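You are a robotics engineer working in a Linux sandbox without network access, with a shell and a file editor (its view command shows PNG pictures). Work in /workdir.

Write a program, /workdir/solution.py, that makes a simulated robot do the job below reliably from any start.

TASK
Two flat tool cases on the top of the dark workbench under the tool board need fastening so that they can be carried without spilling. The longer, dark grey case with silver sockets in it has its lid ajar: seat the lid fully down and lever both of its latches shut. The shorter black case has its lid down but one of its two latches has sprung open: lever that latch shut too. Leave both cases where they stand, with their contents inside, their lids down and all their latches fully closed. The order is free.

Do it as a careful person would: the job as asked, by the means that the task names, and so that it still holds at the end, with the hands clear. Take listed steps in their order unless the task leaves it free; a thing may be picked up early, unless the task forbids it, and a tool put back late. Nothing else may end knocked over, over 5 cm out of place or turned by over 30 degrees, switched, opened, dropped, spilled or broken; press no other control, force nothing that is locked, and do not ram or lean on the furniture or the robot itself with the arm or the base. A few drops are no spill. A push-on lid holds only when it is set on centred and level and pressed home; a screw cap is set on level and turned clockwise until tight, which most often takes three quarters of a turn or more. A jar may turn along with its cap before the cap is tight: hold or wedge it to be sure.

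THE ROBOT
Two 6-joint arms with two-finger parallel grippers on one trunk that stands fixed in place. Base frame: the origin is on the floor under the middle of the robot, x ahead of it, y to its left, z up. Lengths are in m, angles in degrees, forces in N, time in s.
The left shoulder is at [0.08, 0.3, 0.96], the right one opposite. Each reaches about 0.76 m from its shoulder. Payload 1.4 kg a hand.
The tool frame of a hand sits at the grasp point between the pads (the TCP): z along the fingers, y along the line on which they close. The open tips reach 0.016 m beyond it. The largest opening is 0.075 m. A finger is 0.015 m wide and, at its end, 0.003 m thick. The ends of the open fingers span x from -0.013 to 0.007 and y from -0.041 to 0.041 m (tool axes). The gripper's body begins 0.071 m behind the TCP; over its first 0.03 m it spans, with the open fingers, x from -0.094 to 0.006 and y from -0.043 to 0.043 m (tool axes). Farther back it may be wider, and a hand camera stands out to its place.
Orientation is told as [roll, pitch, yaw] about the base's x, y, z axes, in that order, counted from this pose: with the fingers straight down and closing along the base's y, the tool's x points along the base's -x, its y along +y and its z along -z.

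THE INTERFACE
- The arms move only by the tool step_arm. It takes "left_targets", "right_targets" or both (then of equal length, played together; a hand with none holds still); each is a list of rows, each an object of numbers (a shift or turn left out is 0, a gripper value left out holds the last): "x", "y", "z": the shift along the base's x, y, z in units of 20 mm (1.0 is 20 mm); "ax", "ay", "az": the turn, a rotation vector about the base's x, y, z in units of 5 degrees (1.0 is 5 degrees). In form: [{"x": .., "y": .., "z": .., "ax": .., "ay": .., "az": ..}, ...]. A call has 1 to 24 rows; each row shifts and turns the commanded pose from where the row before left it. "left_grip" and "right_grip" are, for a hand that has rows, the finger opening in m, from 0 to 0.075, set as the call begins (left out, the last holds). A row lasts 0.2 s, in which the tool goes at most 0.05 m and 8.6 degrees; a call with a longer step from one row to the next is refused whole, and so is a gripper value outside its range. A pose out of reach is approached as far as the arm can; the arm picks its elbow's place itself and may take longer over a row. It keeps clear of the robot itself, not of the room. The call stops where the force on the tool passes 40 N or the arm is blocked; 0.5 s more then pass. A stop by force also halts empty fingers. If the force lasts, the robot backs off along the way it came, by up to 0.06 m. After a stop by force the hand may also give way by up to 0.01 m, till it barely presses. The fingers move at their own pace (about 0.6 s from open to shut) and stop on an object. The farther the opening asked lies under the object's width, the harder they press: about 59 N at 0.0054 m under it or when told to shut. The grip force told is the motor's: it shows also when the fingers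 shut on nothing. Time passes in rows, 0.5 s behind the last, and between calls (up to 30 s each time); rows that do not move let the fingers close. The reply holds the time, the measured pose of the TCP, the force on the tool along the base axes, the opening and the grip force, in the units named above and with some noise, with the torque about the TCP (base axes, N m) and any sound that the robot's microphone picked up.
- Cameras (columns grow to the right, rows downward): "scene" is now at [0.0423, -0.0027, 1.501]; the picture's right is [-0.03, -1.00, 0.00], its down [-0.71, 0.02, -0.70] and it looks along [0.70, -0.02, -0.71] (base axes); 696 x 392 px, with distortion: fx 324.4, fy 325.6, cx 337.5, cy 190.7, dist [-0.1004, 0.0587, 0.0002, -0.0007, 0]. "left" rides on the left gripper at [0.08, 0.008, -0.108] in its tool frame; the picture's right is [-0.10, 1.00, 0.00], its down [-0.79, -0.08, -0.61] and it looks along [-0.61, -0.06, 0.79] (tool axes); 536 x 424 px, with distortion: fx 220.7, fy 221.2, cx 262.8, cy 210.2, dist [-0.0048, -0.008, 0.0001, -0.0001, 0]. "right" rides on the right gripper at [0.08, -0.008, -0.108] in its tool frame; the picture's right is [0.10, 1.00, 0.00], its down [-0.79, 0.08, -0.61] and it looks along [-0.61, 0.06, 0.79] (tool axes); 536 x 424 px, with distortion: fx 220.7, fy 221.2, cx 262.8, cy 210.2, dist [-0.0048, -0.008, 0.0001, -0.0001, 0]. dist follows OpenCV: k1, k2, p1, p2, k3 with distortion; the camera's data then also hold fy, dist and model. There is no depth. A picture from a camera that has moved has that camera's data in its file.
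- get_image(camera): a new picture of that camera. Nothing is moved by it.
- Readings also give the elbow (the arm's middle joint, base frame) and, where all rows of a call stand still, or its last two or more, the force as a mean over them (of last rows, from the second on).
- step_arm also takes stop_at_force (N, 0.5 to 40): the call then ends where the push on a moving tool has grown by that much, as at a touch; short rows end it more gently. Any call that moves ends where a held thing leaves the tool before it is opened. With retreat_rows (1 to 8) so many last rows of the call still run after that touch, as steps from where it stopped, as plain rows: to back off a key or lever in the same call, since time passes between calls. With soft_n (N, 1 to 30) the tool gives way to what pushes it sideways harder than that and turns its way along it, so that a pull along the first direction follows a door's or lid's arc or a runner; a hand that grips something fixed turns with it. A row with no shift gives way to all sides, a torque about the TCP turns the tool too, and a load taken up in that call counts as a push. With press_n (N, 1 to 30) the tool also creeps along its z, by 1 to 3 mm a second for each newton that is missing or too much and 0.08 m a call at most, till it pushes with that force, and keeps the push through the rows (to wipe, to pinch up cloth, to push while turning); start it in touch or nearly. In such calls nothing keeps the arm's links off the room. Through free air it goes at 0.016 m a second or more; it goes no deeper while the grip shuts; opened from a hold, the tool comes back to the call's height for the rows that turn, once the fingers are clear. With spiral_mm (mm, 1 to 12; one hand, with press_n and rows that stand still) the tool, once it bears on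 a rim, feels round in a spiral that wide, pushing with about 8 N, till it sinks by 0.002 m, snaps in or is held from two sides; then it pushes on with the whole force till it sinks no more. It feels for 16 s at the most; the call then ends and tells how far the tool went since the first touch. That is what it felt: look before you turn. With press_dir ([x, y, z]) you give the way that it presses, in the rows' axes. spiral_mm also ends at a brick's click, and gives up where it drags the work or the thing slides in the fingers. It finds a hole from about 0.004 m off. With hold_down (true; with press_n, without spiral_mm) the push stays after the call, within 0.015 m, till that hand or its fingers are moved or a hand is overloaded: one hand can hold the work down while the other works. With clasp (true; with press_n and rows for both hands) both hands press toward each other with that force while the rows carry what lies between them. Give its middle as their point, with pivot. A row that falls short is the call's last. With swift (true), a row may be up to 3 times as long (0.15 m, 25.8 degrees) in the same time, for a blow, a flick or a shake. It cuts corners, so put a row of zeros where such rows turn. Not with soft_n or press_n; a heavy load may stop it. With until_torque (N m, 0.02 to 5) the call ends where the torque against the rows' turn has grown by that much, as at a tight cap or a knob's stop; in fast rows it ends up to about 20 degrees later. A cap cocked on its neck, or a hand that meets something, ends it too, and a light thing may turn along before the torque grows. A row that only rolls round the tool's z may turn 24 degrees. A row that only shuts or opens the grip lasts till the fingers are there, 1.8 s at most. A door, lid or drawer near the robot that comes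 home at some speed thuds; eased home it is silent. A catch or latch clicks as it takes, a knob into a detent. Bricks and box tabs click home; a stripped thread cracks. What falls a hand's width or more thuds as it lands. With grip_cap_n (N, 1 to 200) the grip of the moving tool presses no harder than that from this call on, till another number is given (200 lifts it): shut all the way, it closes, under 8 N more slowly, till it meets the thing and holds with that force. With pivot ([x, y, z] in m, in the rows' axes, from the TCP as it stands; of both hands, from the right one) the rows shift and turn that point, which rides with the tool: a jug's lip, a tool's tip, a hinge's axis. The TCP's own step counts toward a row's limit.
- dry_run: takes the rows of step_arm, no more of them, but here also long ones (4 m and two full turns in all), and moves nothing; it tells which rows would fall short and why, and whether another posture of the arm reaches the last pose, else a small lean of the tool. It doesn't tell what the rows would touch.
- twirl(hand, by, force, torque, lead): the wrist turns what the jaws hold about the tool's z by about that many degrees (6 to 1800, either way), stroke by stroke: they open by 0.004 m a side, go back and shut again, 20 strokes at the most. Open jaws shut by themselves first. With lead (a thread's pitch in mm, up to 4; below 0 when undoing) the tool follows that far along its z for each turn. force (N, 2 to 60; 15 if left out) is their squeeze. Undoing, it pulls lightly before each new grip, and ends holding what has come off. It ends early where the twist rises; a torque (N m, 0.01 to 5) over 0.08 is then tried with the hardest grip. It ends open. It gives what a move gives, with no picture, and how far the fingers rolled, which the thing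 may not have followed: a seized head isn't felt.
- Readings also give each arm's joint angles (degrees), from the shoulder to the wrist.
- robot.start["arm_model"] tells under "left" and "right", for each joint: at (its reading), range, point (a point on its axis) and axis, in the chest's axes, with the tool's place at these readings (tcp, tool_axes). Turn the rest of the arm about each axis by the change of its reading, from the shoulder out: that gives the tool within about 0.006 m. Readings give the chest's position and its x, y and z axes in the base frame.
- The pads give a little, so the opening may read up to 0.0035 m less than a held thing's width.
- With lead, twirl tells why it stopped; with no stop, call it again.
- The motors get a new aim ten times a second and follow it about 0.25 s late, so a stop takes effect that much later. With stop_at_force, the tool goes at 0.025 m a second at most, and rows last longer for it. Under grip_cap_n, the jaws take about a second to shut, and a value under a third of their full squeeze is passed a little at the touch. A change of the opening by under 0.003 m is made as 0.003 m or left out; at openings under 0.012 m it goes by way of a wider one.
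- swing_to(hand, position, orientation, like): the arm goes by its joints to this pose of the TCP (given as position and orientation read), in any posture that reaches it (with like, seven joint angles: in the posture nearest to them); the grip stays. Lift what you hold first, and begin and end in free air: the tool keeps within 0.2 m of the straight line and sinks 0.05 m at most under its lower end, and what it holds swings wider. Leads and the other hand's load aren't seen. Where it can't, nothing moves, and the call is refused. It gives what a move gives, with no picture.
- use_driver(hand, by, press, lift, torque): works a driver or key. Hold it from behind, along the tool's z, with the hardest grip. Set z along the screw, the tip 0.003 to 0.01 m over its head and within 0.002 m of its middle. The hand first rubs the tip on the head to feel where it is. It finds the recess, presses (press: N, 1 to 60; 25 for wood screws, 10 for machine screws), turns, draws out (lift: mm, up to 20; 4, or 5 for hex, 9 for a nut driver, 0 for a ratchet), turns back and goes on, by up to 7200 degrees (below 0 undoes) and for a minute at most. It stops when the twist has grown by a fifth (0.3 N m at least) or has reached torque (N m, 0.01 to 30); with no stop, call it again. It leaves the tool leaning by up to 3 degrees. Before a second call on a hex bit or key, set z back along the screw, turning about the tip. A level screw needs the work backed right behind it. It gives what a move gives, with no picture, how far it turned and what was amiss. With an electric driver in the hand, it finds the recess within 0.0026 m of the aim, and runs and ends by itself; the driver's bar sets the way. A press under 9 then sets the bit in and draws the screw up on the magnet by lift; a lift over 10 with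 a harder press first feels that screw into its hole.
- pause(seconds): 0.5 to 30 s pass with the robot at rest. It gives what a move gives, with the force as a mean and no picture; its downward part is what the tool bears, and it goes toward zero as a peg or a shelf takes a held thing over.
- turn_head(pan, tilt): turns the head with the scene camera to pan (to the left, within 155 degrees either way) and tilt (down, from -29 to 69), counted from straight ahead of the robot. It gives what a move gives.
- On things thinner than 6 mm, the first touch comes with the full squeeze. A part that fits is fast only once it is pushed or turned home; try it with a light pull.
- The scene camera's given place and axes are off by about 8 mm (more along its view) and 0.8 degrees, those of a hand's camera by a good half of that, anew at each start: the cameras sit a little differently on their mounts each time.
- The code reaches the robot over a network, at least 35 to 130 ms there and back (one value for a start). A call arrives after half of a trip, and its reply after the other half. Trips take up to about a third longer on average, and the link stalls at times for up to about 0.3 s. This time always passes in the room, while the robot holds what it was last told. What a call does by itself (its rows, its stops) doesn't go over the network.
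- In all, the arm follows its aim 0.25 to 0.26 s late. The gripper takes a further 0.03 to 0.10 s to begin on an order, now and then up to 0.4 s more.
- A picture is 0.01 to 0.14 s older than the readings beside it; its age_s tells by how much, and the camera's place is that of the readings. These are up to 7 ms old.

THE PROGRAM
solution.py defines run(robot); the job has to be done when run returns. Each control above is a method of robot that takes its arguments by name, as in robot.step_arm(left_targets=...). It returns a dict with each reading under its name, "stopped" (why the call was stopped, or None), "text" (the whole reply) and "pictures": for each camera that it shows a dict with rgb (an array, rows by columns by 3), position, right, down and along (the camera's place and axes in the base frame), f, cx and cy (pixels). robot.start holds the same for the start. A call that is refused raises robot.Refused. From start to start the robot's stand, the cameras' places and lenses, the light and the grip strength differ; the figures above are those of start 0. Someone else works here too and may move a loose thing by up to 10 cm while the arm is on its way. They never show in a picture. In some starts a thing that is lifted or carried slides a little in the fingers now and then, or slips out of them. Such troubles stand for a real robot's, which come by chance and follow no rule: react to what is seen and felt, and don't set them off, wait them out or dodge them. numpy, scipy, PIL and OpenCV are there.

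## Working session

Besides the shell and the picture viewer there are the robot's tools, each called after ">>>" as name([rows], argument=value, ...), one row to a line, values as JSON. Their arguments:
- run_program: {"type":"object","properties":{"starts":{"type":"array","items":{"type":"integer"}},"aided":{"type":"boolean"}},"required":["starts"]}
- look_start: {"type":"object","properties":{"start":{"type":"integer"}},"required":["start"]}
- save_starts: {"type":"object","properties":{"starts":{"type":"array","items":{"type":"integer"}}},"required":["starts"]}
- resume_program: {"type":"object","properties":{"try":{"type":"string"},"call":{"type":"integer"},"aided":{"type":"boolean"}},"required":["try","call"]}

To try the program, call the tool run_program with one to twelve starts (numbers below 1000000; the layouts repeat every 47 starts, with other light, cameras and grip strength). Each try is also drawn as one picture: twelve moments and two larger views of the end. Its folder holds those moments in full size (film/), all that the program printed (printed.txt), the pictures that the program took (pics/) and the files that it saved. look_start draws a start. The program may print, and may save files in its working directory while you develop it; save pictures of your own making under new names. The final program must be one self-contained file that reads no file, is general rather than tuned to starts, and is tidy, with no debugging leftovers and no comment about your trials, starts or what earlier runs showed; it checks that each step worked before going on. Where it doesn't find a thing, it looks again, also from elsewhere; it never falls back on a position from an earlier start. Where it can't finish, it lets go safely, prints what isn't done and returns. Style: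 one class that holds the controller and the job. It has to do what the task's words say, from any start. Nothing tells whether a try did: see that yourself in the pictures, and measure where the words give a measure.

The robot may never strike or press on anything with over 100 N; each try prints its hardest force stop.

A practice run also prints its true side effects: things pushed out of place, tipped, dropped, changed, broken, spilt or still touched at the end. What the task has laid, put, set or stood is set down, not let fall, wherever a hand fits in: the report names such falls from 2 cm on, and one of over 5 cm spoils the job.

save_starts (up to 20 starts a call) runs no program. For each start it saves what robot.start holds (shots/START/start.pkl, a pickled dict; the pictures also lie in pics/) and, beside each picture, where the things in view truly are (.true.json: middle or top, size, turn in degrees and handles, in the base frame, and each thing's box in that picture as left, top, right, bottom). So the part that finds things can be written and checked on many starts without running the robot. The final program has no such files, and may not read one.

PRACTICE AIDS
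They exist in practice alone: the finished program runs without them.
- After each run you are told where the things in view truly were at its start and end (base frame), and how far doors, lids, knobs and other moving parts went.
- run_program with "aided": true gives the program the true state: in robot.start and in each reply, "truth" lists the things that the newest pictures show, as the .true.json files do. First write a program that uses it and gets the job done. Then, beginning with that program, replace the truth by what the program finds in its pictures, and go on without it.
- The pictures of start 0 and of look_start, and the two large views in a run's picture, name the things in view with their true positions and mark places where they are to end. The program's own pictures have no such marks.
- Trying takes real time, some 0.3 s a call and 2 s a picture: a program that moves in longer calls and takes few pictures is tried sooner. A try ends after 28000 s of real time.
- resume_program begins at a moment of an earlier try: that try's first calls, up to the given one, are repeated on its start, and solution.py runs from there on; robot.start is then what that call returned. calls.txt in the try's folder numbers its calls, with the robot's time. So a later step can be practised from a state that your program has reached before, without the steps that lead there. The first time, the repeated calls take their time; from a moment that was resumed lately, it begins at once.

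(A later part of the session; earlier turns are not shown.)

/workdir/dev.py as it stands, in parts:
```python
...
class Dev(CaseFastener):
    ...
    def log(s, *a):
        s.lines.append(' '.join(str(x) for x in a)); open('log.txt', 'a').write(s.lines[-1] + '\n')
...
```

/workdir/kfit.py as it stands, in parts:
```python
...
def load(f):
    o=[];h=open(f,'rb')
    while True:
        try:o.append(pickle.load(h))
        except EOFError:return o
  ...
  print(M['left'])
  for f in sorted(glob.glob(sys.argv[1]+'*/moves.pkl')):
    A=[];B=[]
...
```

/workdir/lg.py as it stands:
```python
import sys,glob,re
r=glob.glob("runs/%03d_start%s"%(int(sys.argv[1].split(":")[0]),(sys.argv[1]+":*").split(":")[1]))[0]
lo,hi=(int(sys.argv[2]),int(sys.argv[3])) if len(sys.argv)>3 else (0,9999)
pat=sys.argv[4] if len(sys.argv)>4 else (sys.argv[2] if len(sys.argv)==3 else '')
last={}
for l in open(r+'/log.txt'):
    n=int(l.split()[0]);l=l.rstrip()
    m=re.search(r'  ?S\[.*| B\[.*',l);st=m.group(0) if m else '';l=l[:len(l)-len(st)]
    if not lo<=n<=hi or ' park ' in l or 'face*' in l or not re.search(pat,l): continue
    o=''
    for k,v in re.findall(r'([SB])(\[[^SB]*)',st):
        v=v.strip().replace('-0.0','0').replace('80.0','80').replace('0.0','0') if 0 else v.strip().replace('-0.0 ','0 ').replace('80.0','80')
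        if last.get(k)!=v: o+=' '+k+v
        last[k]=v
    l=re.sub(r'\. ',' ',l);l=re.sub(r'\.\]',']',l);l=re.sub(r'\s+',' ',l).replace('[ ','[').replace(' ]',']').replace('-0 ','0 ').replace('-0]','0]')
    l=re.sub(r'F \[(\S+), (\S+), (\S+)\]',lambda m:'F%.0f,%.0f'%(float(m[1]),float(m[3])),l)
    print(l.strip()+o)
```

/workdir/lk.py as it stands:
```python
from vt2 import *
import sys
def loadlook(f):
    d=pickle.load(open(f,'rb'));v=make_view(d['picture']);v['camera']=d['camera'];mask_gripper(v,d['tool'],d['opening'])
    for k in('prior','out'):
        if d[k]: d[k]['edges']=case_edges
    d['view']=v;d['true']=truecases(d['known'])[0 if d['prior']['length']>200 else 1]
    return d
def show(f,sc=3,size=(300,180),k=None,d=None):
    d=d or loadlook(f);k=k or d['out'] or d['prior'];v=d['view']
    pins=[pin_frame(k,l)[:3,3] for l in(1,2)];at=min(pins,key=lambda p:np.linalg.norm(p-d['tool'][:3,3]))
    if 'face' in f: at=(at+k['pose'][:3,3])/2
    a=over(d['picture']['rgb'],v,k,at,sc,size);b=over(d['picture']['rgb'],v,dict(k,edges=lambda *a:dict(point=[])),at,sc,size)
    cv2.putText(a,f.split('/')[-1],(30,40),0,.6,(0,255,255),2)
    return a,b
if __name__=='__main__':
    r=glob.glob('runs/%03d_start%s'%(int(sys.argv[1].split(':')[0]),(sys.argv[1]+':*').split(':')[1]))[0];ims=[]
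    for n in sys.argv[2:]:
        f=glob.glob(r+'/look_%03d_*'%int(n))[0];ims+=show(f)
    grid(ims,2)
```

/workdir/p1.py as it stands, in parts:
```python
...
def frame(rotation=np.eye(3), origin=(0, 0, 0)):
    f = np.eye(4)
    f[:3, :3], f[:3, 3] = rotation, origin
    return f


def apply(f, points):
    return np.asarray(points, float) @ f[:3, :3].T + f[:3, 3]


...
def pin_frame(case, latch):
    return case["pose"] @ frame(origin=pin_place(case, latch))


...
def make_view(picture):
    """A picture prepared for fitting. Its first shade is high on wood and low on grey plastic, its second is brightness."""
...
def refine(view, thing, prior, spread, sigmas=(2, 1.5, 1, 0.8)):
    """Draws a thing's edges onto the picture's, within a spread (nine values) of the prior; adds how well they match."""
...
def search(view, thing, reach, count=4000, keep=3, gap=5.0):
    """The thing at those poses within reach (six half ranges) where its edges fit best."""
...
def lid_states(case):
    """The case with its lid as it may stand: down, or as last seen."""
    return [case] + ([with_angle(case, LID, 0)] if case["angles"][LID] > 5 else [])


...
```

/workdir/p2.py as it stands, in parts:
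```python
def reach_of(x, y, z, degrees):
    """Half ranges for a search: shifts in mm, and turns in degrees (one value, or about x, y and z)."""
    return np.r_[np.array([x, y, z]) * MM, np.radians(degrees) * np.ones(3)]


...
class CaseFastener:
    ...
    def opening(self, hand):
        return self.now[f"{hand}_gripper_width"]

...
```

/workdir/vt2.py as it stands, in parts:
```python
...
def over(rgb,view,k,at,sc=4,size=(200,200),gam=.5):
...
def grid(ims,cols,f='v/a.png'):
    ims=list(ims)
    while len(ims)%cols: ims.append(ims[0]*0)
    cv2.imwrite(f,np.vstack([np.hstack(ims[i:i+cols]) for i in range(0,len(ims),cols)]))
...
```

```bash
cd /workdir && python lg.py 38:13 0 45 'LOOK|SCENE'; echo; python lg.py 38:17 60 200 'LOOK|SCENE|pinch|lever|slide|let_go' | cut -c1-190 | head -70; ls runs/038_start13/ | head -30
```

```text
5 SCENE socket case match 0.46 0.46 [623.8 47.1 1081] -1.9
6 SCENE bit case match 0.63 0.57 [617.1 -196.7 1076.4] -1.2
7 SCENE socket case match 0.48 0.47 [630.4 47 1076.6] -1.8
9 LOOK face FAILED
15 SCENE socket case match 0.48 0.50 [633.8 47.2 1074.4] -1.7
17 LOOK face FAILED
23 SCENE socket case match 0.49 0.49 [641.4 45.9 1069.2] -3.1
25 LOOK face FAILED
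31 SCENE socket case match 0.49 0.51 [643.3 46.6 1067.6] -3.7
33 LOOK face FAILED
39 SCENE bit case match 0.61 0.59 [617.3 -195.5 1075.9] -2.7
41 LOOK face match 0.60 moved [8.5 -4.5 14.9 -0.2 -1.9 0.4] angles [0.2 53.7 -4] S[29.7 80 80]0 0 t0 B[0 80 0.0]0 0 t2
44 SCENE bit case match 0.63 0.59 [618 -196 1075.2] -2.6

60 let_go l [-5.5 -0.7 -11] p-6 e [0 1 16] [0 -2 0] F1,3 T0.04 w59.6 S[0 0.0 80]5 2 t0 B[0 80 0.0]0 0 t2
61 let_go* l [-33.5 -2.8 -36.1] p-10 e [3 -1 -7] [1 1 0] F8,-2 T-0.07 w59.8
64 SCENE socket case match 0.58 0.52 [687.5 46.8 1084.8] -1.1
66 LOOK face match 0.69 moved [1.6 4 -1.5 -0.7 -1.2 0] angles [-0.1 0 80]
70 LOOK look_at_latch match 0.71 moved [-2.6 -2.4 0.7 0.4 0.6 -0.5] angles [-0.1 0 80] tip [-52.3 1.9 -7.6]
88 LOOK come_before match 0.55 moved [3.6 0.6 0.4 0.2 -0.1 0.5] angles [-0.1 0 16.8] tip [-12 -1 -5.9] S[0 0.0 14.4]6 6 t0
90 slide_in* r [-10.2 -0.9 -6.4] p1 e [-5 0 3] [0 -1 0] F-9,-1 T-0.04 w62.8
91 slide_in* r [-6.4 0.7 -7.1] p1 e [-5 1 2] [0 -1 0] F-6,-1 T-0.04 w62.8
92 slide_in* r [-2.4 -1.3 -6] p1 e [-5 0 4] [0 -1 0] F-6,-2 T-0.05 w62.8
93 slide_in* r [2.2 0 -7.2] p1 e [-5 0 3] [0 -1 0] F-7,-1 T-0.04 w62.8
94 LOOK straddle match 0.58 moved [0.8 -0.4 -0.8 -0.2 -0.1 0.3] angles [-0.1 0 16.8] tip [1 0.3 -6.7]
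95 pinch r [1.1 -0.1 -7.3] p13 e [-6 -1 21] [2 -3 0] F-1,3 T0.09 w62.6
96 pinch r [-0.7 -0.2 -7.5] p12 e [-5 -1 12] [1 -2 0] F-1,1 T0.11 w43.4 S[0 0.0 14.4]6 5 t0
97 pinch* r [1.1 0.4 -6.6] p12 e [-7 0 13] [1 -2 0] F-8,-1 T-0.04 w43.4
98 pinch* r [2.8 0.6 -6.5] p12 e [-8 0 13] [1 -2 0] F-8,2 T0.05 w43.4 S[0 0.0 14.4]6 6 t0
99 pinch r [2.5 1 -4.4] p12 e [-8 1 10] [1 -1 0] F-6,2 T0.00 w32.8 S[0 0.0 14.4]7 6 t0
100 lever r [-4.6 4.4 -1] p-5 e [14 8 119] [12 -20 1] F-1,0 T-0.30 w32.4 BLOCKED S[0 0.0 6.8]5 4 t1
101 lever r [-7.5 2.8 -7.5] p-14 e [13 4 98] [8 -15 -2] F1,1 T-0.11 w0.0 stopped in row 12 (right hand): the held thing left the tool; the comm S[0 0.0 66.5]-11 29 t0
103 let_go r [-17.5 0.1 -42] p-15 e [-1 0 -5] [-1 1 0] F-2,-0 T-0.02 w60.4 S[0 0.0 39.6]-10 30 t0
104 let_go* r [-42.5 1 -52.4] p-16 e [3 1 -16] [-1 2 1] F7,1 T0.12 w60.4
107 SCENE socket case match 0.51 0.50 [697 46.8 1083] 12.0
109 LOOK face match 0.65 moved [7.6 8.3 -18.7 1.6 -0.9 2] angles [-0.2 3 32.3]
112 SCENE socket case match 0.55 0.53 [696.9 47.6 1082.3] 10.8
114 LOOK face match 0.69 moved [0 3.5 2.1 -0.8 -1.1 -0.7] angles [0.1 3 36]
117 LOOK look_at_latch match 0.63 moved [-3.1 -2.5 0.2 -0.1 1.4 0.8] angles [0.1 3 41.8] tip [-55.1 4.7 -11]
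131 LOOK come_before match 0.51 moved [4.8 2.1 -0.5 0.5 -2.8 0.7] angles [0.1 3 14.7] tip [-13.6 -0.9 -5.9] S[0 0.0 16.1]-10 32 t0
134 slide_in* r [-11.3 -0.4 -5.5] p2 e [-6 2 5] [0 0 0] F-14,-1 T-0.05 w67.4
137 slide_in* r [-7.8 0.1 -3.9] p3 e [-8 2 11] [0 -1 0] F-7,1 T0.06 w74.8
138 slide_in* r [-4.2 0.1 -2.6] p3 e [-9 2 14] [0 -1 0] F-9,1 T0.11 w74.8 S[0 0.0 16.1]-10 35 t0
139 slide_in* r [-0.7 0.1 -1.5] p4 e [-10 2 18] [0 -2 0] F-12,1 T0.29 w74.8 S[0 0.0 16.1]-9 39 t0
140 slide_in* r [2.2 0.3 -0.4] p4 e [-10 2 22] [0 -2 0] F-13,2 T0.31 w74.8 S[0 0.0 16.0]-9 42 t0
141 LOOK straddle match 0.45 moved [6.9 2.1 -2.1 -0.2 1.6 2.4] angles [0.1 3 14.7] tip [-9.4 0.1 2.3]
142 slide_in* r [-21.9 -1.7 -0.5] p5 e [-3 2 19] [1 -3 0] F6,3 T0.01 w74.8
143 LOOK straddle match 0.47 moved [-2.2 -0.1 1.8 0.4 -0.8 0.8] angles [0.1 3 14.7] tip [-21 -1.7 -1.7]
144 slide_in* r [-20.7 -1.6 -2.6] p5 e [-6 1 21] [0 -3 0] F-9,1 T0.01 w74.8
145 slide_in* r [-17.7 -1.3 -1.6] p5 e [-7 0 24] [0 -3 0] F-6,2 T0.07 w74.8
146 slide_in* r [-14.4 -1.1 -0.6] p5 e [-8 -1 27] [1 -3 0] F-7,2 T0.20 w74.8
147 slide_in* r [-11.3 -1 0.7] p6 e [-9 -1 31] [1 -3 0] F-12,1 T0.21 w74.8
148 slide_in* r [-8.6 -0.6 2.2] p6 e [-11 -2 36] [1 -4 -1] F-11,4 T0.42 w74.6 S[0 0.0 16.0]-9 43 t0
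149 slide_in* r [-21.5 0.7 -1.1] p8 e [-4 1 33] [2 -5 0] F8,5 T0.08 w74.6
150 LOOK straddle match 0.50 moved [-2 1.4 -0.7 -0.1 0.7 0.6] angles [0.1 3 14.7] tip [-20.9 -1 -0.6]
151 slide_in* r [-20.4 -2.5 -1.3] p7 e [-7 -2 35] [1 -5 0] F-3,3 T0.13 w74.8
152 slide_in* r [-18.7 -1.8 -1.5] p7 e [-8 -3 36] [1 -4 0] F-10,3 T0.15 w74.8
153 slide_in* r [-14.6 -1.4 0.3] p7 e [-9 -3 39] [1 -4 -1] F-10,2 T0.22 w74.8
154 slide_in* r [-11.8 -1 1.5] p7 e [-10 -4 43] [1 -5 -1] F-10,4 T0.37 w74.6
155 slide_in* r [-8.2 -0.2 3] p8 e [-11 -4 47] [1 -5 -1] F-13,4 T0.44 w74.4
156 slide_in* r [-21.7 2 -0.9] p9 e [-5 -1 43] [2 -6 0] F7,5 T0.10 w74.6
157 LOOK straddle match 0.48 moved [-0.9 -1.1 -0.2 0.1 0.1 0] angles [0.1 3 14.7] tip [-20.6 2.8 -0.7]
159 let_go r [-22.6 3.4 5.9] p9 e [-1 0 -1] [0 0 0] F4,2 T-0.13 w60.0
160 let_go* r [-49.3 4 -6.6] p7 e [3 0 -14] [-2 2 0] F11,-1 T0.09 w60.0
163 SCENE socket case match 0.57 0.53 [703.4 47.9 1083.2] 15.3
165 LOOK face match 0.62 moved [2.3 8.4 -17.7 0.6 3.1 1] angles [0.1 80 20]
168 SCENE socket case match 0.59 0.59 [702.5 47.9 1083.6] 15.1
171 LOOK face match 0.73 moved [9.4 7.6 -21.9 0.9 1.6 1.9] angles [-0.1 2.6 20]
174 LOOK look_at_latch match 0.74 moved [2 -0.7 2.7 -0.4 1.3 0.1] angles [-0.1 -4.3 20] tip [-58.1 1.4 -14.1]
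177 SCENE socket case match 0.61 0.59 [702.8 48 1083.4] 14.9
179 LOOK face match 0.72 moved [4.6 4.3 -0.3 -0.2 -3.3 -0.4] angles [-0.1 0 13]
182 LOOK look_at_latch match 0.64 moved [-3.4 -2.2 2.2 0.7 -1.2 0.5] angles [-0.1 0 16.8] tip [-53.3 6 -7.3]
185 let_go r [-46.3 4.1 -6.9] p2 e [0 1 0] [0 0 1] F4,1 T0.08 w59.8
186 let_go* r [-74.8 5 -14.5] p1 e [3 1 -10] [-1 1 1] F6,-1 T0.08 w60.0
189 SCENE socket case match 0.58 0.57 [703.6 48 1082.4] 15.0
191 LOOK face match 0.70 moved [7 8.1 -17.8 1.2 0.9 1.5] angles [0 -6.5 7.9]
194 SCENE bit case match 0.65 0.60 [670.8 -198.6 1088.9] -1.8
196 LOOK face match 0.66 moved [12.2 -2.3 -5.4 -1.5 -4.7 1.2] angles [0 80 4.7]
199 SCENE bit case match 0.66 0.56 [672.6 -200.5 1087] -0.1
calls.txt
film
film.png
log.txt
look_009_face.pkl
look_017_face.pkl
look_025_face.pkl
look_033_face.pkl
look_041_face.pkl
look_046_face.pkl
look_049_look_at_latch.pkl
look_065_come_before.pkl
look_075_straddle.pkl
look_090_face.pkl
moves.pkl
pics
printed.txt
solution.py
```

```bash
cd /workdir && for s in 10 11 12 13 14 15 16; do echo "== $s"; python lg.py 38:$s 0 9999 'lever|pinch .*w3[0-9]\.|let_go .*click' | cut -c1-150 | sed 's/BLOCKED//; s/heard: //'; done; python lk.py 38:13 9 17
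```

```text
== 10
55 pinch l [4.1 -2.3 -3.7] p12 e [-3 -2 11] [-1 -1 0] F-5,1 T0.02 w32.8 S[0 12.1 80]8 4 t0 B[0 80 0.0]0 0 t2
56 lever l [1.2 -4.5 -0.3] p-6 e [24 -10 118] [-11 -22 0] F-1,-0 T-0.33 w31.7  S[0 0.8 80]9 10 t1
57 lever l [-0.2 -3.9 -0.6] p-9 e [25 -9 118] [-10 -22 2] F0,0 T-0.27 w31.7 click  S[0 0 80]10 14 t1
58 lever l [-0.4 -3.6 -2.8] p-8 e [0 0 10] [0 -1 0] F-1,3 T-0.23 w31.7 S[0 0 80]10 13 t0
97 pinch r [3.7 -0.3 -3.4] p11 e [-7 1 11] [1 -1 -1] F-8,1 T0.23 w32.8 S[0 0.0 16.3]11 18 t1
98 lever r [-2.9 2.2 -3.4] p-6 e [18 13 114] [16 -20 0] F-1,-0 T-0.31 w32.8  S[0 0.0 2.8]12 15 t0
99 lever r [-5.1 2 -2.3] p-10 e [20 9 117] [15 -20 -3] F-1,-1 T-0.28 w32.4  S[0 0.0 2.1]12 14 t0
100 lever r [-6.1 1.2 -1.8] p-13 e [24 8 116] [14 -20 -3] F-1,0 T-0.22 w32.4  S[0.1 0.0 1.9]14 15 t0
101 lever r [-5.8 1.9 -2.4] p-12 e [0 1 11] [0 -1 0] F-0,3 T0.21 w32.4 S[0.1 0.0 2.0]14 16 t1
102 let_go r [-7.8 2.1 -11] p-11 e [0 0 16] [1 -2 0] F1,4 T0.04 w59.4 click S[0.2 0.0 0.0]14 17 t0
150 pinch r [4 -0.2 -3.9] p17 e [-8 5 9] [0 -4 -1] F-5,2 T-0.15 w32.0 B[0 17.7 0.0]11 -1 t3
151 lever r [0.9 2.1 -1.9] p2 e [16 5 120] [8 -23 -1] F1,2 T-0.42 w31.7  B[0 4.9 0.0]11 0 t3
152 lever r [2.5 1.4 -1.4] p-4 e [23 5 119] [8 -21 -1] F-1,0 T-0.11 w31.7 click  B[0 0 0.0]12 2 t2
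153 lever r [2.1 0.9 -2.7] p-3 e [-1 -1 10] [0 -1 0] F0,5 T0.19 w31.7 B[0 0.0 0.0]11 1 t3
== 11
56 pinch l [3.9 -1.2 -2.3] p9 e [-2 1 12] [0 -2 0] F-5,1 T0.01 w32.8 S[0 12.3 80]6 2 t0 B[0 80 0.0]0 0 t2
57 lever l [-2.2 -0.8 -1.7] p-8 e [24 -4 115] [-6 -22 1] F1,-0 T-0.22 w32.6 click  S[0 0 80]7 3 t1
58 lever l [-2.7 -0.6 -2.9] p-8 e [-1 0 11] [0 -1 0] F1,2 T-0.16 w32.6 S[0 0 80]6 3 t0
93 pinch r [1.9 -2 -5.9] p11 e [-3 1 8] [1 -1 0] F-1,2 T0.02 w32.5 S[0 0.0 16.5]7 5 t0
94 lever r [-4.6 -0.3 -2.3] p-6 e [17 11 116] [14 -18 1] F-1,0 T-0.25 w32.6 click  S[0 0.0 0.0]2 2 t0
95 lever r [-4.7 -0.4 -2.8] p-6 e [0 0 11] [0 -1 0] F4,3 T0.20 w32.6 S[0 0.0 0.0]2 2 t1
141 pinch r [2.1 -1.1 -4.7] p15 e [-4 3 9] [0 -3 0] F0,3 T0.01 w31.8 S[0 0.0 0.0]2 2 t0 B[0 16.6 0.0]10 -1 t3
142 lever r [-2.8 0 -1.8] p0 e [14 5 120] [9 -21 0] F-1,1 T-0.15 w31.6  B[0 1.8 0.0]8 0 t2
143 lever r [-1.8 -0.2 0.5] p-5 e [21 7 120] [8 -20 -1] F0,2 T-0.17 w31.5 click  B[0 0 0.0]9 1 t2
144 lever r [-2.7 0.3 -0.4] p-4 e [-1 0 11] [0 -1 0] F-2,3 T-0.06 w31.5 B[0 0 0.0]8 0 t1
== 12
65 pinch l [2.4 0.8 -3.4] p11 e [-1 -1 11] [-1 -1 0] F-1,2 T0.07 w32.6 S[0 10.7 80]6 2 t0 B[0 80 0.0]0 0 t2
66 lever l [-2.6 -0.4 -2.8] p-6 e [20 -4 115] [-7 -20 0] F-1,2 T0.19 w31.7 click  S[0 0.2 80]7 2 t0
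67 lever l [-2.8 -0.4 -3.2] p-5 e [0 0 11] [0 -1 0] F4,4 T0.21 w31.7 S[0 0.2 80]6 1 t1
104 pinch r [3.3 0.3 -4.8] p13 e [-5 1 9] [1 -1 -1] F-7,1 T0.02 w32.6 S[0 0.0 16.5]8 8 t0
105 lever r [-2.8 3.1 -2.1] p-4 e [14 10 118] [12 -20 2] F-1,0 T0.04 w32.6  S[0.0 0.0 2.4]1 2 t0
106 lever r [-4.6 3.5 -1.4] p-8 e [14 7 120] [12 -19 -1] F-4,-1 T0.06 w32.3 
107 lever r [-4.4 2.8 2] p-10 e [18 6 123] [12 -20 -1] F-2,0 T-0.37 w32.6  S[0.0 0.0 2.3]-1 1 t2
108 lever r [-3.1 3.5 0] p-9 e [1 1 10] [0 -1 0] F6,3 T-0.30 w32.6 S[0.0 0.0 2.3]1 2 t1
109 let_go r [-5 3.3 -9.2] p-8 e [1 0 14] [1 -2 0] F6,3 T-0.06 w60.2 click S[0.0 0.0 0.0]1 4 t0
157 pinch r [3 -0.4 -3.8] p17 e [-4 4 10] [0 -4 -1] F-6,2 T-0.05 w32.6 S[0 0.0 0.0]-1 -12 t0 B[0 12.7 0.0]7 -1 t2
158 lever r [0.9 2.6 -2] p3 e [14 6 119] [6 -23 0] F1,3 T0.01 w31.7  B[0 3.3 0.0]7 0 t3
159 lever r [1.7 2.1 -1.1] p-3 e [19 6 120] [6 -20 0] F-2,0 T-0.11 w31.7 click  B[0 0 0.0]7 1 t1
160 lever r [1.7 0.7 -2] p-2 e [0 -2 11] [0 -1 0] F-2,3 T0.09 w31.7 B[0 0 0.0]7 0 t1
== 13
80 pinch r [3 2.7 -3.4] p18 e [-5 2 11] [0 -2 0] F-6,1 T-0.01 w32.7 S[29.7 80 80]0 0 t0 B[0 15.9 0.0]10 -3 t2
81 lever r [-0.2 3.9 -1.5] p0 e [14 4 121] [5 -21 0] F-1,1 T-0.17 w32.4  B[0 4.5 0.0]8 0 t2
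82 lever r [0.1 3.4 -1.3] p-3 e [19 5 119] [7 -20 0] F2,3 T-0.21 w32.7 click  B[0 0.6 0.0]7 0 t2
83 lever r [-0.4 2.2 -2.5] p-2 e [-1 -1 11] [0 -1 0] F2,4 T0.02 w32.7 B[0 0.6 0.0]7 0 t1
== 14
54 pinch l [2.9 -0.2 -1.9] p12 e [-3 1 12] [-1 -1 0] F-2,2 T-0.04 w32.3 S[0 11.9 80]5 5 t0 B[0 80 0.0]0 0 t2
55 lever l [-2.4 -2.1 -3.2] p-6 e [19 -6 114] [-11 -20 1] F0,0 T-0.26 w31.7 click  S[0 0 80]6 6 t0
56 lever l [-2.5 -1.3 -3.5] p-5 e [0 1 12] [0 -1 0] F4,4 T0.19 w31.7 S[0 0.0 80]5 5 t1
91 pinch r [2.3 -0.4 -3.3] p8 e [-2 -3 11] [1 0 1] F-1,1 T0.06 w32.3 S[0 0.0 16.8]7 9 t0
92 lever r [-6.9 -1.9 -3.2] p-10 e [20 4 114] [11 -20 -1] F1,0 T-0.31 w32.7  S[0.0 0.0 1.6]5 7 t0
93 lever r [-9.2 -3.4 -2.6] p-13 e [25 4 113] [10 -20 -3] F1,0 T-0.29 w32.3  S[0.0 0.0 1.8]6 7 t0
94 lever r [-11.7 -5.7 -2.1] p-16 e [28 4 111] [9 -20 -3] F-0,-0 T-0.20 w32.3  S[0.0 0.0 2.0]8 7 t0
95 lever r [-9.9 -6.5 -3.2] p-15 e [1 -1 11] [0 -1 0] F5,5 T0.27 w32.3 S[0.0 0.0 2.1]8 8 t1
96 let_go r [-12.2 -5.1 -11.3] p-14 e [2 0 16] [0 -2 0] F2,3 T0.00 w59.4 click S[0.2 0.0 0.0]8 9 t0
147 pinch r [3.2 -2 -3] p14 e [-6 1 11] [-1 -3 -1] F-6,1 T-0.11 w32.3 B[0 17.5 0.0]7 -1 t3
148 lever r [-0.4 -1.4 6.8] p0 e [19 -1 125] [3 -25 -2] F-2,-1 T-0.19 w32.0  B[0 13.4 0.0]7 -1 t5
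149 lever r [0.7 -0.5 -1.5] p-8 e [33 3 131] [5 -23 -1] F-3,0 T-0.08 w32.3 click  B[0 0.4 0.0]10 -3 t2
150 lever r [0.2 -0.6 -2.2] p-7 e [-1 0 11] [0 -1 0] F-2,3 T0.13 w32.3 B[0 0.4 0.0]9 -4 t1
== 15
59 pinch l [3.7 -1 -4.1] p13 e [-5 0 10] [0 -2 0] F-5,1 T-0.01 w32.6 S[0 11.0 80]9 3 t0 B[0 80 0.0]0 0 t2
60 lever l [1.3 -5.1 -3.3] p-5 e [22 -12 116] [-11 -21 -1] F-0,-0 T-0.30 w31.8 click  S[0 0.1 80]9 3 t0
61 lever l [0.8 -5 -4] p-4 e [-1 0 11] [0 -1 0] F1,5 T0.16 w31.8 S[0 0.1 80]8 2 t1
95 pinch r [2.6 1.4 -3.5] p11 e [-1 2 10] [1 -2 0] F3,2 T0.00 w32.3 S[0 0.0 16.3]10 7 t0
96 lever r [-1.5 2.2 -2.3] p-7 e [22 13 114] [14 -19 -1] F0,0 T-0.28 w32.5 click  S[0 0.0 0.7]10 7 t0
97 lever r [-1.8 2 -3] p-6 e [-1 0 11] [0 -1 0] F3,4 T0.20 w32.5 S[0 0.0 0.7]9 7 t0
143 pinch r [2 -0.8 -3.5] p15 e [-4 2 10] [0 -3 -1] F-1,1 T0.04 w31.6 S[0 0.0 0.0]9 7 t0 B[0 17.3 0.0]7 0 t3
144 lever r [-2.7 0.1 -2] p-1 e [17 5 117] [8 -22 -1] F-1,0 T-0.19 w31.5  B[0 1.6 0.0]5 0 t2
145 lever r [-1.9 -0.6 -0.9] p-5 e [25 7 116] [7 -21 0] F0,2 T-0.65 w31.5 click  B[0 0 0.0]6 1 t2
146 lever r [-2.5 0.4 -1.9] p-5 e [-1 1 11] [0 -1 0] F2,4 T0.04 w31.5 B[0 0 0.0]6 0 t1
== 16
58 pinch l [2.6 -1.4 -4.6] p14 e [-4 -1 9] [-1 -2 0] F-6,1 T-0.03 w32.9 S[0 12.0 80]7 3 t0 B[0 80 0.0]0 0 t2
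59 lever l [-0.7 -4.4 -1.1] p-3 e [20 -4 119] [-7 -22 1] F-0,0 T-0.29 w31.9  S[0 1.6 80]7 3 t1
60 lever l [0.3 -4.5 -0.5] p-6 e [24 -2 119] [-7 -22 2] F-2,0 T-0.28 w31.9 click  S[0 0 80]8 5 t2
61 lever l [-0.3 -4.3 -2] p-5 e [-1 0 10] [0 -1 0] F1,2 T-0.24 w31.9 S[0 0 80]8 4 t1
97 pinch r [4.2 0.9 -3.2] p12 e [-5 2 11] [1 -1 -1] F-6,2 T0.03 w32.8 S[0 0.0 14.7]9 11 t0
98 lever r [-1.7 5.2 -2.4] p-5 e [16 10 117] [15 -18 0] F-0,0 T-0.30 w32.6 click  S[0 0.0 1.7]8 8 t1
99 lever r [-1.6 4.9 -4.5] p-5 e [0 0 10] [0 -1 0] F3,2 T-0.28 w32.6 S[0 0.0 1.7]8 8 t0
150 pinch r [4.4 2.3 -2.5] p18 e [-6 3 11] [-1 -4 0] F-6,2 T-0.04 w32.2 S[0 0.0 0.0]8 8 t0 B[0 17.8 0.0]17 -1 t2
151 lever r [1.2 4.9 0.2] p3 e [12 4 122] [8 -23 0] F-1,1 T-0.22 w31.8  B[0 7.6 0.0]16 3 t2
152 lever r [2.1 4.3 -1.6] p-3 e [19 4 119] [8 -19 -1] F-4,2 T-1.40 w31.8 click  B[0 0.5 0.0]16 3 t2
153 lever r [1.2 4.4 -2.5] p-2 e [-1 0 11] [0 -1 0] F3,4 T0.17 w31.8 B[0 0.5 0.0]16 3 t3
```

View /workdir/v/a.png

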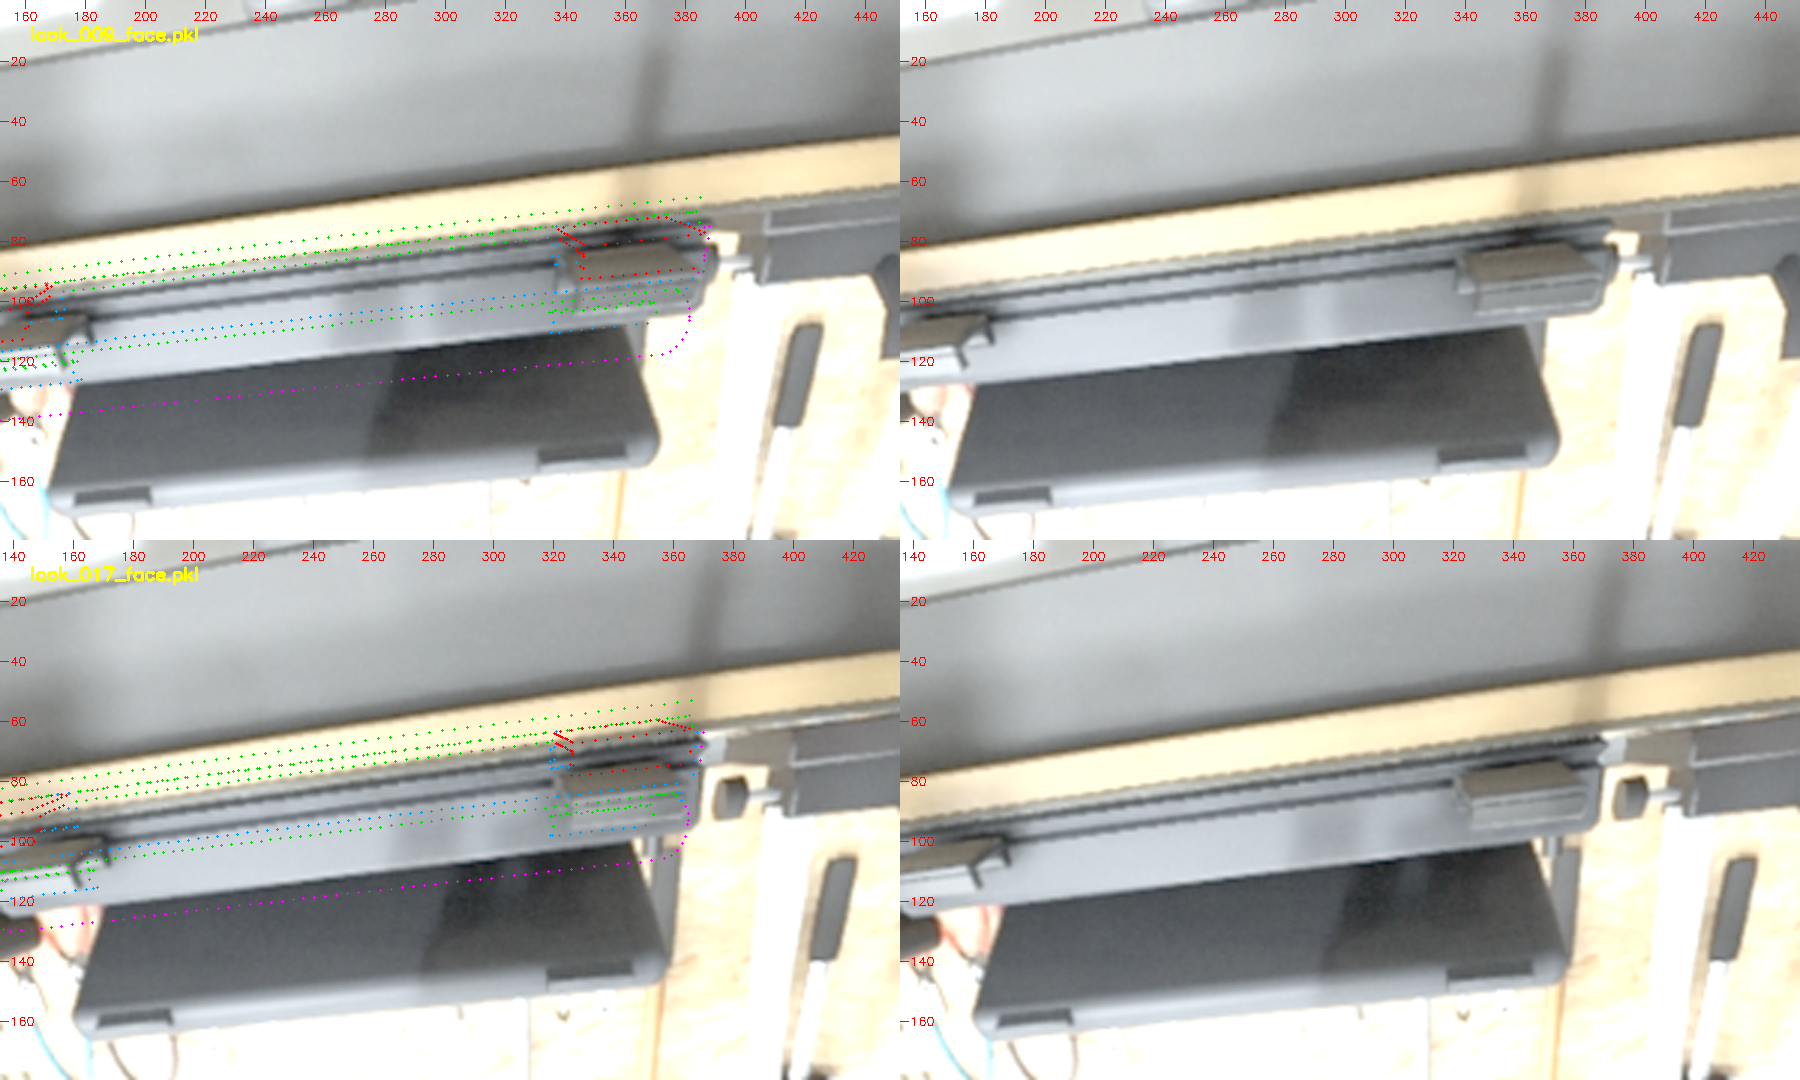

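```bash
cd /workdir && cat > pin.py <<'EOF'
import sys,glob,pickle,re,numpy as np
exec(open('p1.py').read())
def moves(r):
    f=open(r+'/moves.pkl','rb');o=[]
    while 1:
        try:o.append(pickle.load(f))
        except EOFError:return o
rows=[]
for r in sorted(sum([glob.glob('runs/%03d_start*'%int(a)) for a in sys.argv[1:]],[])):
    M=moves(r);L={int(l.split()[0]):l for l in open(r+'/log.txt')}
    looks=sorted(glob.glob(r+'/look_*'))
    for i,m in enumerate(M):
        if m['who']=='lever' and M[i-1]['who']=='pinch':
            f=[x for x in looks if int(x.split('look_')[1][:3])<m['n']][-1];c=pickle.load(open(f,'rb'))['out']
            p=M[i-1];lat=min((1,2),key=lambda l:np.linalg.norm(pin_frame(c,l)[:3,3]-p['pose'][:3,3]))
            nm=('S' if c['length']>200 else 'B');P=np.linalg.inv(pin_frame(c,lat))
            def ang(n): return float(re.search(nm+r'\[([^\]]*)\]',L[n])[1].split()[lat])
            def px(n): return int(re.search(nm+r'\[[^\]]*\](\S+) (\S+)',L[n])[lat])
            def st(m):
                t=P@m['pose'];w=m['now'][m['hand']+'_gripper_width'];tips=apply(t,[[0,s*w/2,.016] for s in(1,-1)])*1000;tips=tips[np.argsort(tips[:,2])]
                return np.degrees(np.arcsin(t[2,2])),np.degrees(np.arctan2(t[1,2],t[0,2])),np.degrees(np.arcsin(t[2,0])),tips[0,0],tips[1,0],w*1000
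            s='%s %s%d%s '%(r[5:].replace('_start',':'),nm,lat,p['hand'][0])+'p%4.1f y%3.0f r%3.0f lo%4.1f up%5.1f w%.1f'%st(p)+' a%.0f>%.0f |'%(ang(M[i-2]['n']),ang(p['n']))
            j=i
            while M[j+1]['who']=='lever':
                q=st(M[j]);s+=' p%.0f y%.0f r%.0f lo%.0f up%.0f a%.1f x%d%s |'%(*q[:5],ang(M[j]['n']),px(M[j]['n'])-px(p['n']),'*' if 'click' in L[M[j]['n']] else '');j+=1
            if 'held thing' in L[M[j]['n']]: s+=' SLIP'
            rows.append(s)
print('\n'.join(sorted(rows,key=lambda s:s.split()[1][:2])))
EOF
python pin.py 37 38
```

```text
037:5 B1r p13.1 y  2 r  1 lo 4.5 up -2.8 w32.3 a16>18 | p1 y3 r1 lo2 up2 a13.0 x-2 | p-7 y3 r1 lo5 up9 a3.2 x0 | p-11 y2 r0 lo5 up11 a-0.0 x1* |
037:6 B1r p10.7 y  2 r  1 lo 1.7 up -4.2 w32.0 a17>17 | p-6 y3 r1 lo-2 up1 a1.8 x0 | p-10 y3 r-1 lo-2 up3 a-0.0 x0* |
037:7 B1r p12.0 y  2 r  0 lo 3.8 up -3.0 w32.8 a13>14 | p-1 y2 r0 lo1 up1 a15.4 x-2 | p-9 y2 r0 lo4 up9 a-0.0 x1* |
037:8 B1r p12.2 y  2 r  1 lo 5.1 up -1.8 w32.4 a15>17 | p-1 y3 r1 lo4 up4 a15.2 x-5 | p-9 y3 r1 lo7 up11 a0.7 x-3 | p-11 y3 r1 lo8 up14 a0.0 x-3* |
037:9 B1r p11.8 y  2 r  1 lo 1.8 up -4.8 w31.9 a14>15 | p-4 y1 r1 lo-1 up2 a2.4 x0 | p-8 y1 r-1 lo1 up5 a0.0 x2* |
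038:10 B1r p12.3 y  4 r  1 lo 4.0 up -2.8 w32.0 a14>18 | p-3 y3 r2 lo1 up2 a4.9 x0 | p-8 y3 r1 lo2 up7 a-0.0 x1* |
038:11 B1r p11.8 y  3 r  1 lo 2.1 up -4.3 w31.8 a13>17 | p-4 y4 r1 lo-3 up-1 a1.8 x-2 | p-8 y4 r-1 lo-2 up3 a-0.0 x-1* |
038:12 B1r p11.7 y  1 r  1 lo 3.0 up -3.6 w32.6 a11>13 | p-3 y2 r1 lo1 up2 a3.3 x0 | p-9 y1 r-1 lo2 up6 a-0.0 x0* |
038:13 B1r p11.3 y  3 r  1 lo 3.0 up -3.4 w32.7 a16>16 | p-6 y3 r-0 lo-0 up3 a4.5 x-2 | p-10 y3 r-0 lo0 up6 a0.6 x-3* |
038:14 B1r p11.8 y  3 r  1 lo 3.2 up -3.3 w32.3 a18>18 | p-2 y2 r0 lo-0 up1 a13.4 x0 | p-9 y2 r0 lo1 up6 a0.4 x3* |
038:15 B1r p12.2 y  2 r  1 lo 2.0 up -4.7 w31.6 a14>17 | p-4 y2 r1 lo-3 up-1 a1.6 x-2 | p-8 y2 r-1 lo-2 up2 a-0.0 x-1* |
038:16 B1r p12.4 y  4 r  1 lo 4.4 up -2.5 w32.2 a15>18 | p-2 y5 r1 lo1 up2 a7.6 x-1 | p-9 y5 r1 lo2 up7 a0.5 x-1* |
038:17 B1r p11.2 y  3 r  0 lo 3.5 up -2.8 w32.6 a16>15 | p-6 y2 r1 lo0 up3 a0.0 x-3* |
037:5 S1l p11.1 y  0 r -0 lo 4.0 up -2.3 w32.7 a10>12 | p-6 y-1 r0 lo1 up4 a1.2 x-1 | p-9 y-1 r-0 lo1 up6 a-0.0 x-1* |
037:6 S1l p10.4 y -0 r -1 lo 0.8 up -5.2 w32.8 a12>11 | p-7 y-1 r-0 lo-2 up2 a1.6 x-2 | p-10 y-1 r0 lo-2 up3 a-0.0 x-2* |
037:7 S1l p11.0 y  1 r -0 lo 3.1 up -3.2 w32.8 a12>11 | p-6 y0 r-0 lo-1 up2 a1.8 x2 | p-10 y0 r0 lo-3 up3 a-0.0 x2* |
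037:8 S1l p10.9 y  1 r -1 lo 2.0 up -4.2 w32.7 a12>12 | p-7 y-1 r0 lo-3 up1 a0.0 x-3* |
037:9 S1l p10.9 y  1 r -1 lo 3.2 up -3.1 w33.1 a12>11 | p-7 y-1 r0 lo-2 up2 a0.1 x-4* |
038:10 S1l p11.1 y  1 r -0 lo 4.1 up -2.3 w32.8 a11>12 | p-6 y0 r-0 lo1 up5 a0.8 x1 | p-9 y1 r-0 lo-0 up5 a-0.0 x2* |
038:11 S1l p11.0 y  1 r -0 lo 3.9 up -2.4 w32.8 a13>12 | p-6 y1 r0 lo-2 up1 a-0.0 x1* |
038:12 S1l p10.8 y  0 r -0 lo 2.4 up -3.8 w32.6 a11>11 | p-7 y-0 r0 lo-3 up1 a0.2 x1* |
038:14 S1l p11.2 y  0 r -1 lo 2.9 up -3.4 w32.3 a11>12 | p-7 y-0 r-0 lo-2 up1 a-0.0 x1* |
038:15 S1l p11.5 y  1 r -1 lo 3.7 up -2.8 w32.6 a11>11 | p-6 y0 r-0 lo1 up5 a0.1 x0* |
038:16 S1l p11.4 y  1 r -1 lo 2.6 up -3.9 w32.9 a12>12 | p-6 y0 r0 lo-1 up2 a1.6 x0 | p-9 y1 r-0 lo0 up5 a-0.0 x1* |
038:17 S1l p10.5 y  2 r -0 lo 1.4 up -4.5 w32.2 a12>12 | p-7 y1 r0 lo-5 up-2 a-0.0 x-1* |
037:5 S2r p10.8 y -2 r -1 lo 3.7 up -2.4 w32.7 a13>15 | p-9 y-0 r1 lo-2 up3 a2.0 x-4 | p-8 y0 r-1 lo0 up5 a0.6 x-3* |
037:6 S2l p11.7 y -0 r  1 lo 4.3 up -2.4 w32.9 a14>14 | p-3 y-1 r1 lo-1 up1 a4.9 x-5 | p-9 y-1 r1 lo0 up5 a1.0 x-5 | p-12 y-1 r1 lo0 up7 a-0.0 x-5* |
037:7 S2r p10.5 y -1 r -0 lo 2.3 up -3.6 w32.8 a16>16 | p-7 y0 r0 lo-4 up0 a7.1 x-2 | p-11 y1 r-0 lo-5 up1 a2.0 x-3 | p-14 y1 r-0 lo-5 up2 a1.7 x-4 |
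037:8 S2r p10.8 y -1 r -1 lo 3.9 up -2.2 w32.7 a14>14 | p-6 y0 r1 lo-2 up2 a0.1 x-7* |
037:9 S2r p10.2 y -1 r -1 lo 2.3 up -3.5 w32.3 a16>16 | p-7 y1 r0 lo-2 up2 a3.2 x0 | p-11 y1 r0 lo-3 up3 a0.0 x-1* |
038:10 S2r p10.6 y -1 r -1 lo 3.7 up -2.4 w32.8 a16>16 | p-7 y-0 r-0 lo-3 up1 a2.8 x-3 | p-10 y-0 r-0 lo-5 up1 a2.1 x-4 | p-13 y-0 r-0 lo-6 up1 a1.9 x-3 |
038:11 S2r p10.5 y -0 r -1 lo 1.9 up -4.1 w32.5 a17>16 | p-7 y1 r1 lo-5 up-1 a0.0 x-3* |
038:12 S2r p10.4 y -1 r -1 lo 3.3 up -2.6 w32.6 a17>16 | p-7 y1 r1 lo-3 up1 a2.4 x-6 | p-10 y1 r1 lo-5 up1 a2.4 x-6 | p-13 y2 r1 lo-4 up3 a2.3 x-7 |
038:14 S2r p 9.5 y -0 r -1 lo 2.3 up -3.0 w32.3 a17>17 | p-9 y1 r0 lo-7 up-2 a1.6 x-2 | p-12 y0 r0 lo-9 up-3 a1.8 x-2 | p-14 y-0 r0 lo-12 up-4 a2.0 x-2 |
038:15 S2r p11.4 y -0 r -1 lo 2.6 up -3.7 w32.3 a16>16 | p-7 y-1 r1 lo-1 up2 a0.7 x0* |
038:16 S2r p10.5 y -1 r -1 lo 4.2 up -1.8 w32.8 a14>15 | p-7 y0 r0 lo-2 up2 a1.7 x-3* |
038:17 S2r p10.4 y -1 r -1 lo 2.5 up -3.5 w32.8 a14>14 | p-6 y0 r0 lo-5 up-1 a6.8 x-2 | SLIP
```

```bash
cd /workdir && ls runs/038_start13/pics | head; cat t_f.py | head -40; cat vt2.py | head -60
```

```text
000_left.json
000_left.png
000_right.json
000_right.png
000_scene.json
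000_scene.png
006_scene.json
006_scene.png
007_scene.json
007_scene.png
from lk import *
import time
fs=sorted(glob.glob('runs/03[0-3]_*/look_*_face.pkl'))
bad=0
for f in fs:
    d=loadlook(f)
    if not d['out']: print(f,'none');continue
    o=[]
    for cnt,keep in((4000,3),(12000,6)):
        t=time.time();c=max((fit(d['view'],s,d['reach'],count=cnt,keep=keep) for s in lid_states(d['prior'])),key=lambda c:c['match'])
        o.append((c,time.time()-t))
    dd=difference(o[0][0]['pose'],o[1][0]['pose'])*np.repeat([1000,57.3],3)
    if np.abs(dd).max()>2.5 or o[0][0]['match']<.58: print(f[5:],'%.2f %.2f'%(o[0][0]['match'],o[1][0]['match']),dd.round(1),'%.1f %.1f'%(o[0][1],o[1][1]),d['prior']['angles'].round())
print(len(fs))
from p1 import *
import pickle,glob,lib,re,os
np.set_printoptions(precision=3,suppress=True,linewidth=200,legacy='1.25')
def ori(o): return Rotation.from_euler('xyz',o,degrees=True).as_matrix()@np.diag([-1.,1,-1])
def truecases(T):
    out=[]
    for n,L,D in(('socket set case',260,90),('bit case',190,80)):
        if n+' lid' not in T: out.append(None);continue
        lid=T[n+' lid'];a=np.array(lid['axis'],float);yaw=np.degrees(np.arctan2(-a[0],a[1]))
        R=turn(Z,yaw)@turn(Y,-2. if n=='bit case' else 0)
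        o=np.array(lid['pivot'])-R@[D*MM,0,.029]
        ang=[lid['now']]+[T[n+k]['now'] if n+k in T else 80. for k in(' left latch',' right latch')]
        out.append(dict(length=L,depth=D,pose=frame(R,o),angles=np.array(ang,float),edges=case_edges))
    if all(out):
        for a,b in((0,1),(1,0)): out[a]['neighbours']=[dict(out[b],neighbours=(),pose=np.linalg.inv(out[a]['pose'])@out[b]['pose'])]
    return out
def diff(k,t): return (difference(k['pose'],t['pose'])*np.repeat([1000,57.3],3)).round(1)
def over(rgb,view,k,at,sc=4,size=(200,200),gam=.5):
    u,v=project(view,at).astype(int)
    x0=int(np.clip(u-size[0]//2,0,rgb.shape[1]-size[0]));y0=int(np.clip(v-size[1]//2,0,rgb.shape[0]-size[1]));box=(x0,y0,x0+size[0],y0+size[1])
    im=lib.crop(dict(rgb=rgb),*box,sc,g=gam)
    e=k['edges'](view,k)
    if len(e['point']):
      uv,n,seen=in_picture(view,e)
      for (u,v),p,r,s,sg in zip(uv,e['part'],e['rim'],seen,e['sign']):
        if s>.05: cv2.circle(im,(int((u-box[0]+.5)*sc),int((v-box[1]+.5)*sc)),1,(255,0,255) if r else (0,0,255) if p>0 else (0,220,0) if sg else (255,160,0),-1)
    return im
def grid(ims,cols,f='v/a.png'):
    ims=list(ims)
    while len(ims)%cols: ims.append(ims[0]*0)
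    cv2.imwrite(f,np.vstack([np.hstack(ims[i:i+cols]) for i in range(0,len(ims),cols)]))
def handview(f):
    M=pickle.load(open('M.pk','rb'))
    d,c=lib.pic(f);T=d.get('known') or {a['name']:a for a in (d['truth'].get('things') if isinstance(d['truth'],dict) else d['truth'])}
    h='left' if f.endswith('left.pkl') else 'right';s=int(re.search(r'_start(\d+)',f).group(1))
    v=make_view(c);tool=frame(ori(d[h+'_orientation']),d[h+'_position']);v['camera']=tool@M[s,h]
    mask_gripper(v,tool,d[h+'_gripper_width'])
    return c['rgb'],v,truecases(T)
```

```bash
cd /workdir && cat > t_s13.py <<'EOF'
from vt2 import *
import json,sys
from PIL import Image
def scenepic(f):
    j=json.load(open(f[:-4]+'.json'));j=j.get('camera',j) if isinstance(j.get('camera'),dict) else j
    j['rgb']=np.array(Image.open(f).convert('RGB'));return j
if __name__=='__main__':
    p=scenepic('runs/038_start13/pics/006_scene.png');print([k for k in p]);v=make_view(p)
    case=dict(length=260,depth=90,angles=np.array([30,80,80.]),edges=case_edges,pose=frame(origin=(.65,0,1.07)))
    reach=reach_of(200,450,80,(0,0,15));spread=np.r_[0.03, 0.03, reach[2] / 2, 0.02, 0.02, 0.1, [1e-4] * 3]
    ims=[]
    for st in lid_states(case):
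        fits=[refine(v,s,s,spread) for s in search(v,st,reach,count=40000,keep=8,gap=3.5)]
        fits.sort(key=lambda c:-c['match']-c['contrast'])
        for c in fits[:3]: print(c['angles'],c['pose'][:3,3],'%.2f %.2f'%(c['match'],c['contrast']))
        ims.append(over(p['rgb'],v,fits[0],np.array([.66,.0,1.09]),4,(240,110),1))
    ims.append(over(p['rgb'],v,dict(case,edges=lambda *a:dict(point=[])),np.array([.66,.0,1.09]),4,(240,110),1))
    grid(ims,1)
EOF
python t_s13.py
```

```text
['position', 'right', 'down', 'along', 'f', 'cx', 'cy', 'fy', 'dist', 'model', 'age_s', 'rgb']Traceback (most recent call last):
  File "/workdir/t_s13.py", line 10, in <module>
    reach=reach_of(200,450,80,(0,0,15));spread=np.r_[0.03, 0.03, reach[2] / 2, 0.02, 0.02, 0.1, [1e-4] * 3]
          ^^^^^^^^
NameError: name 'reach_of' is not defined
```

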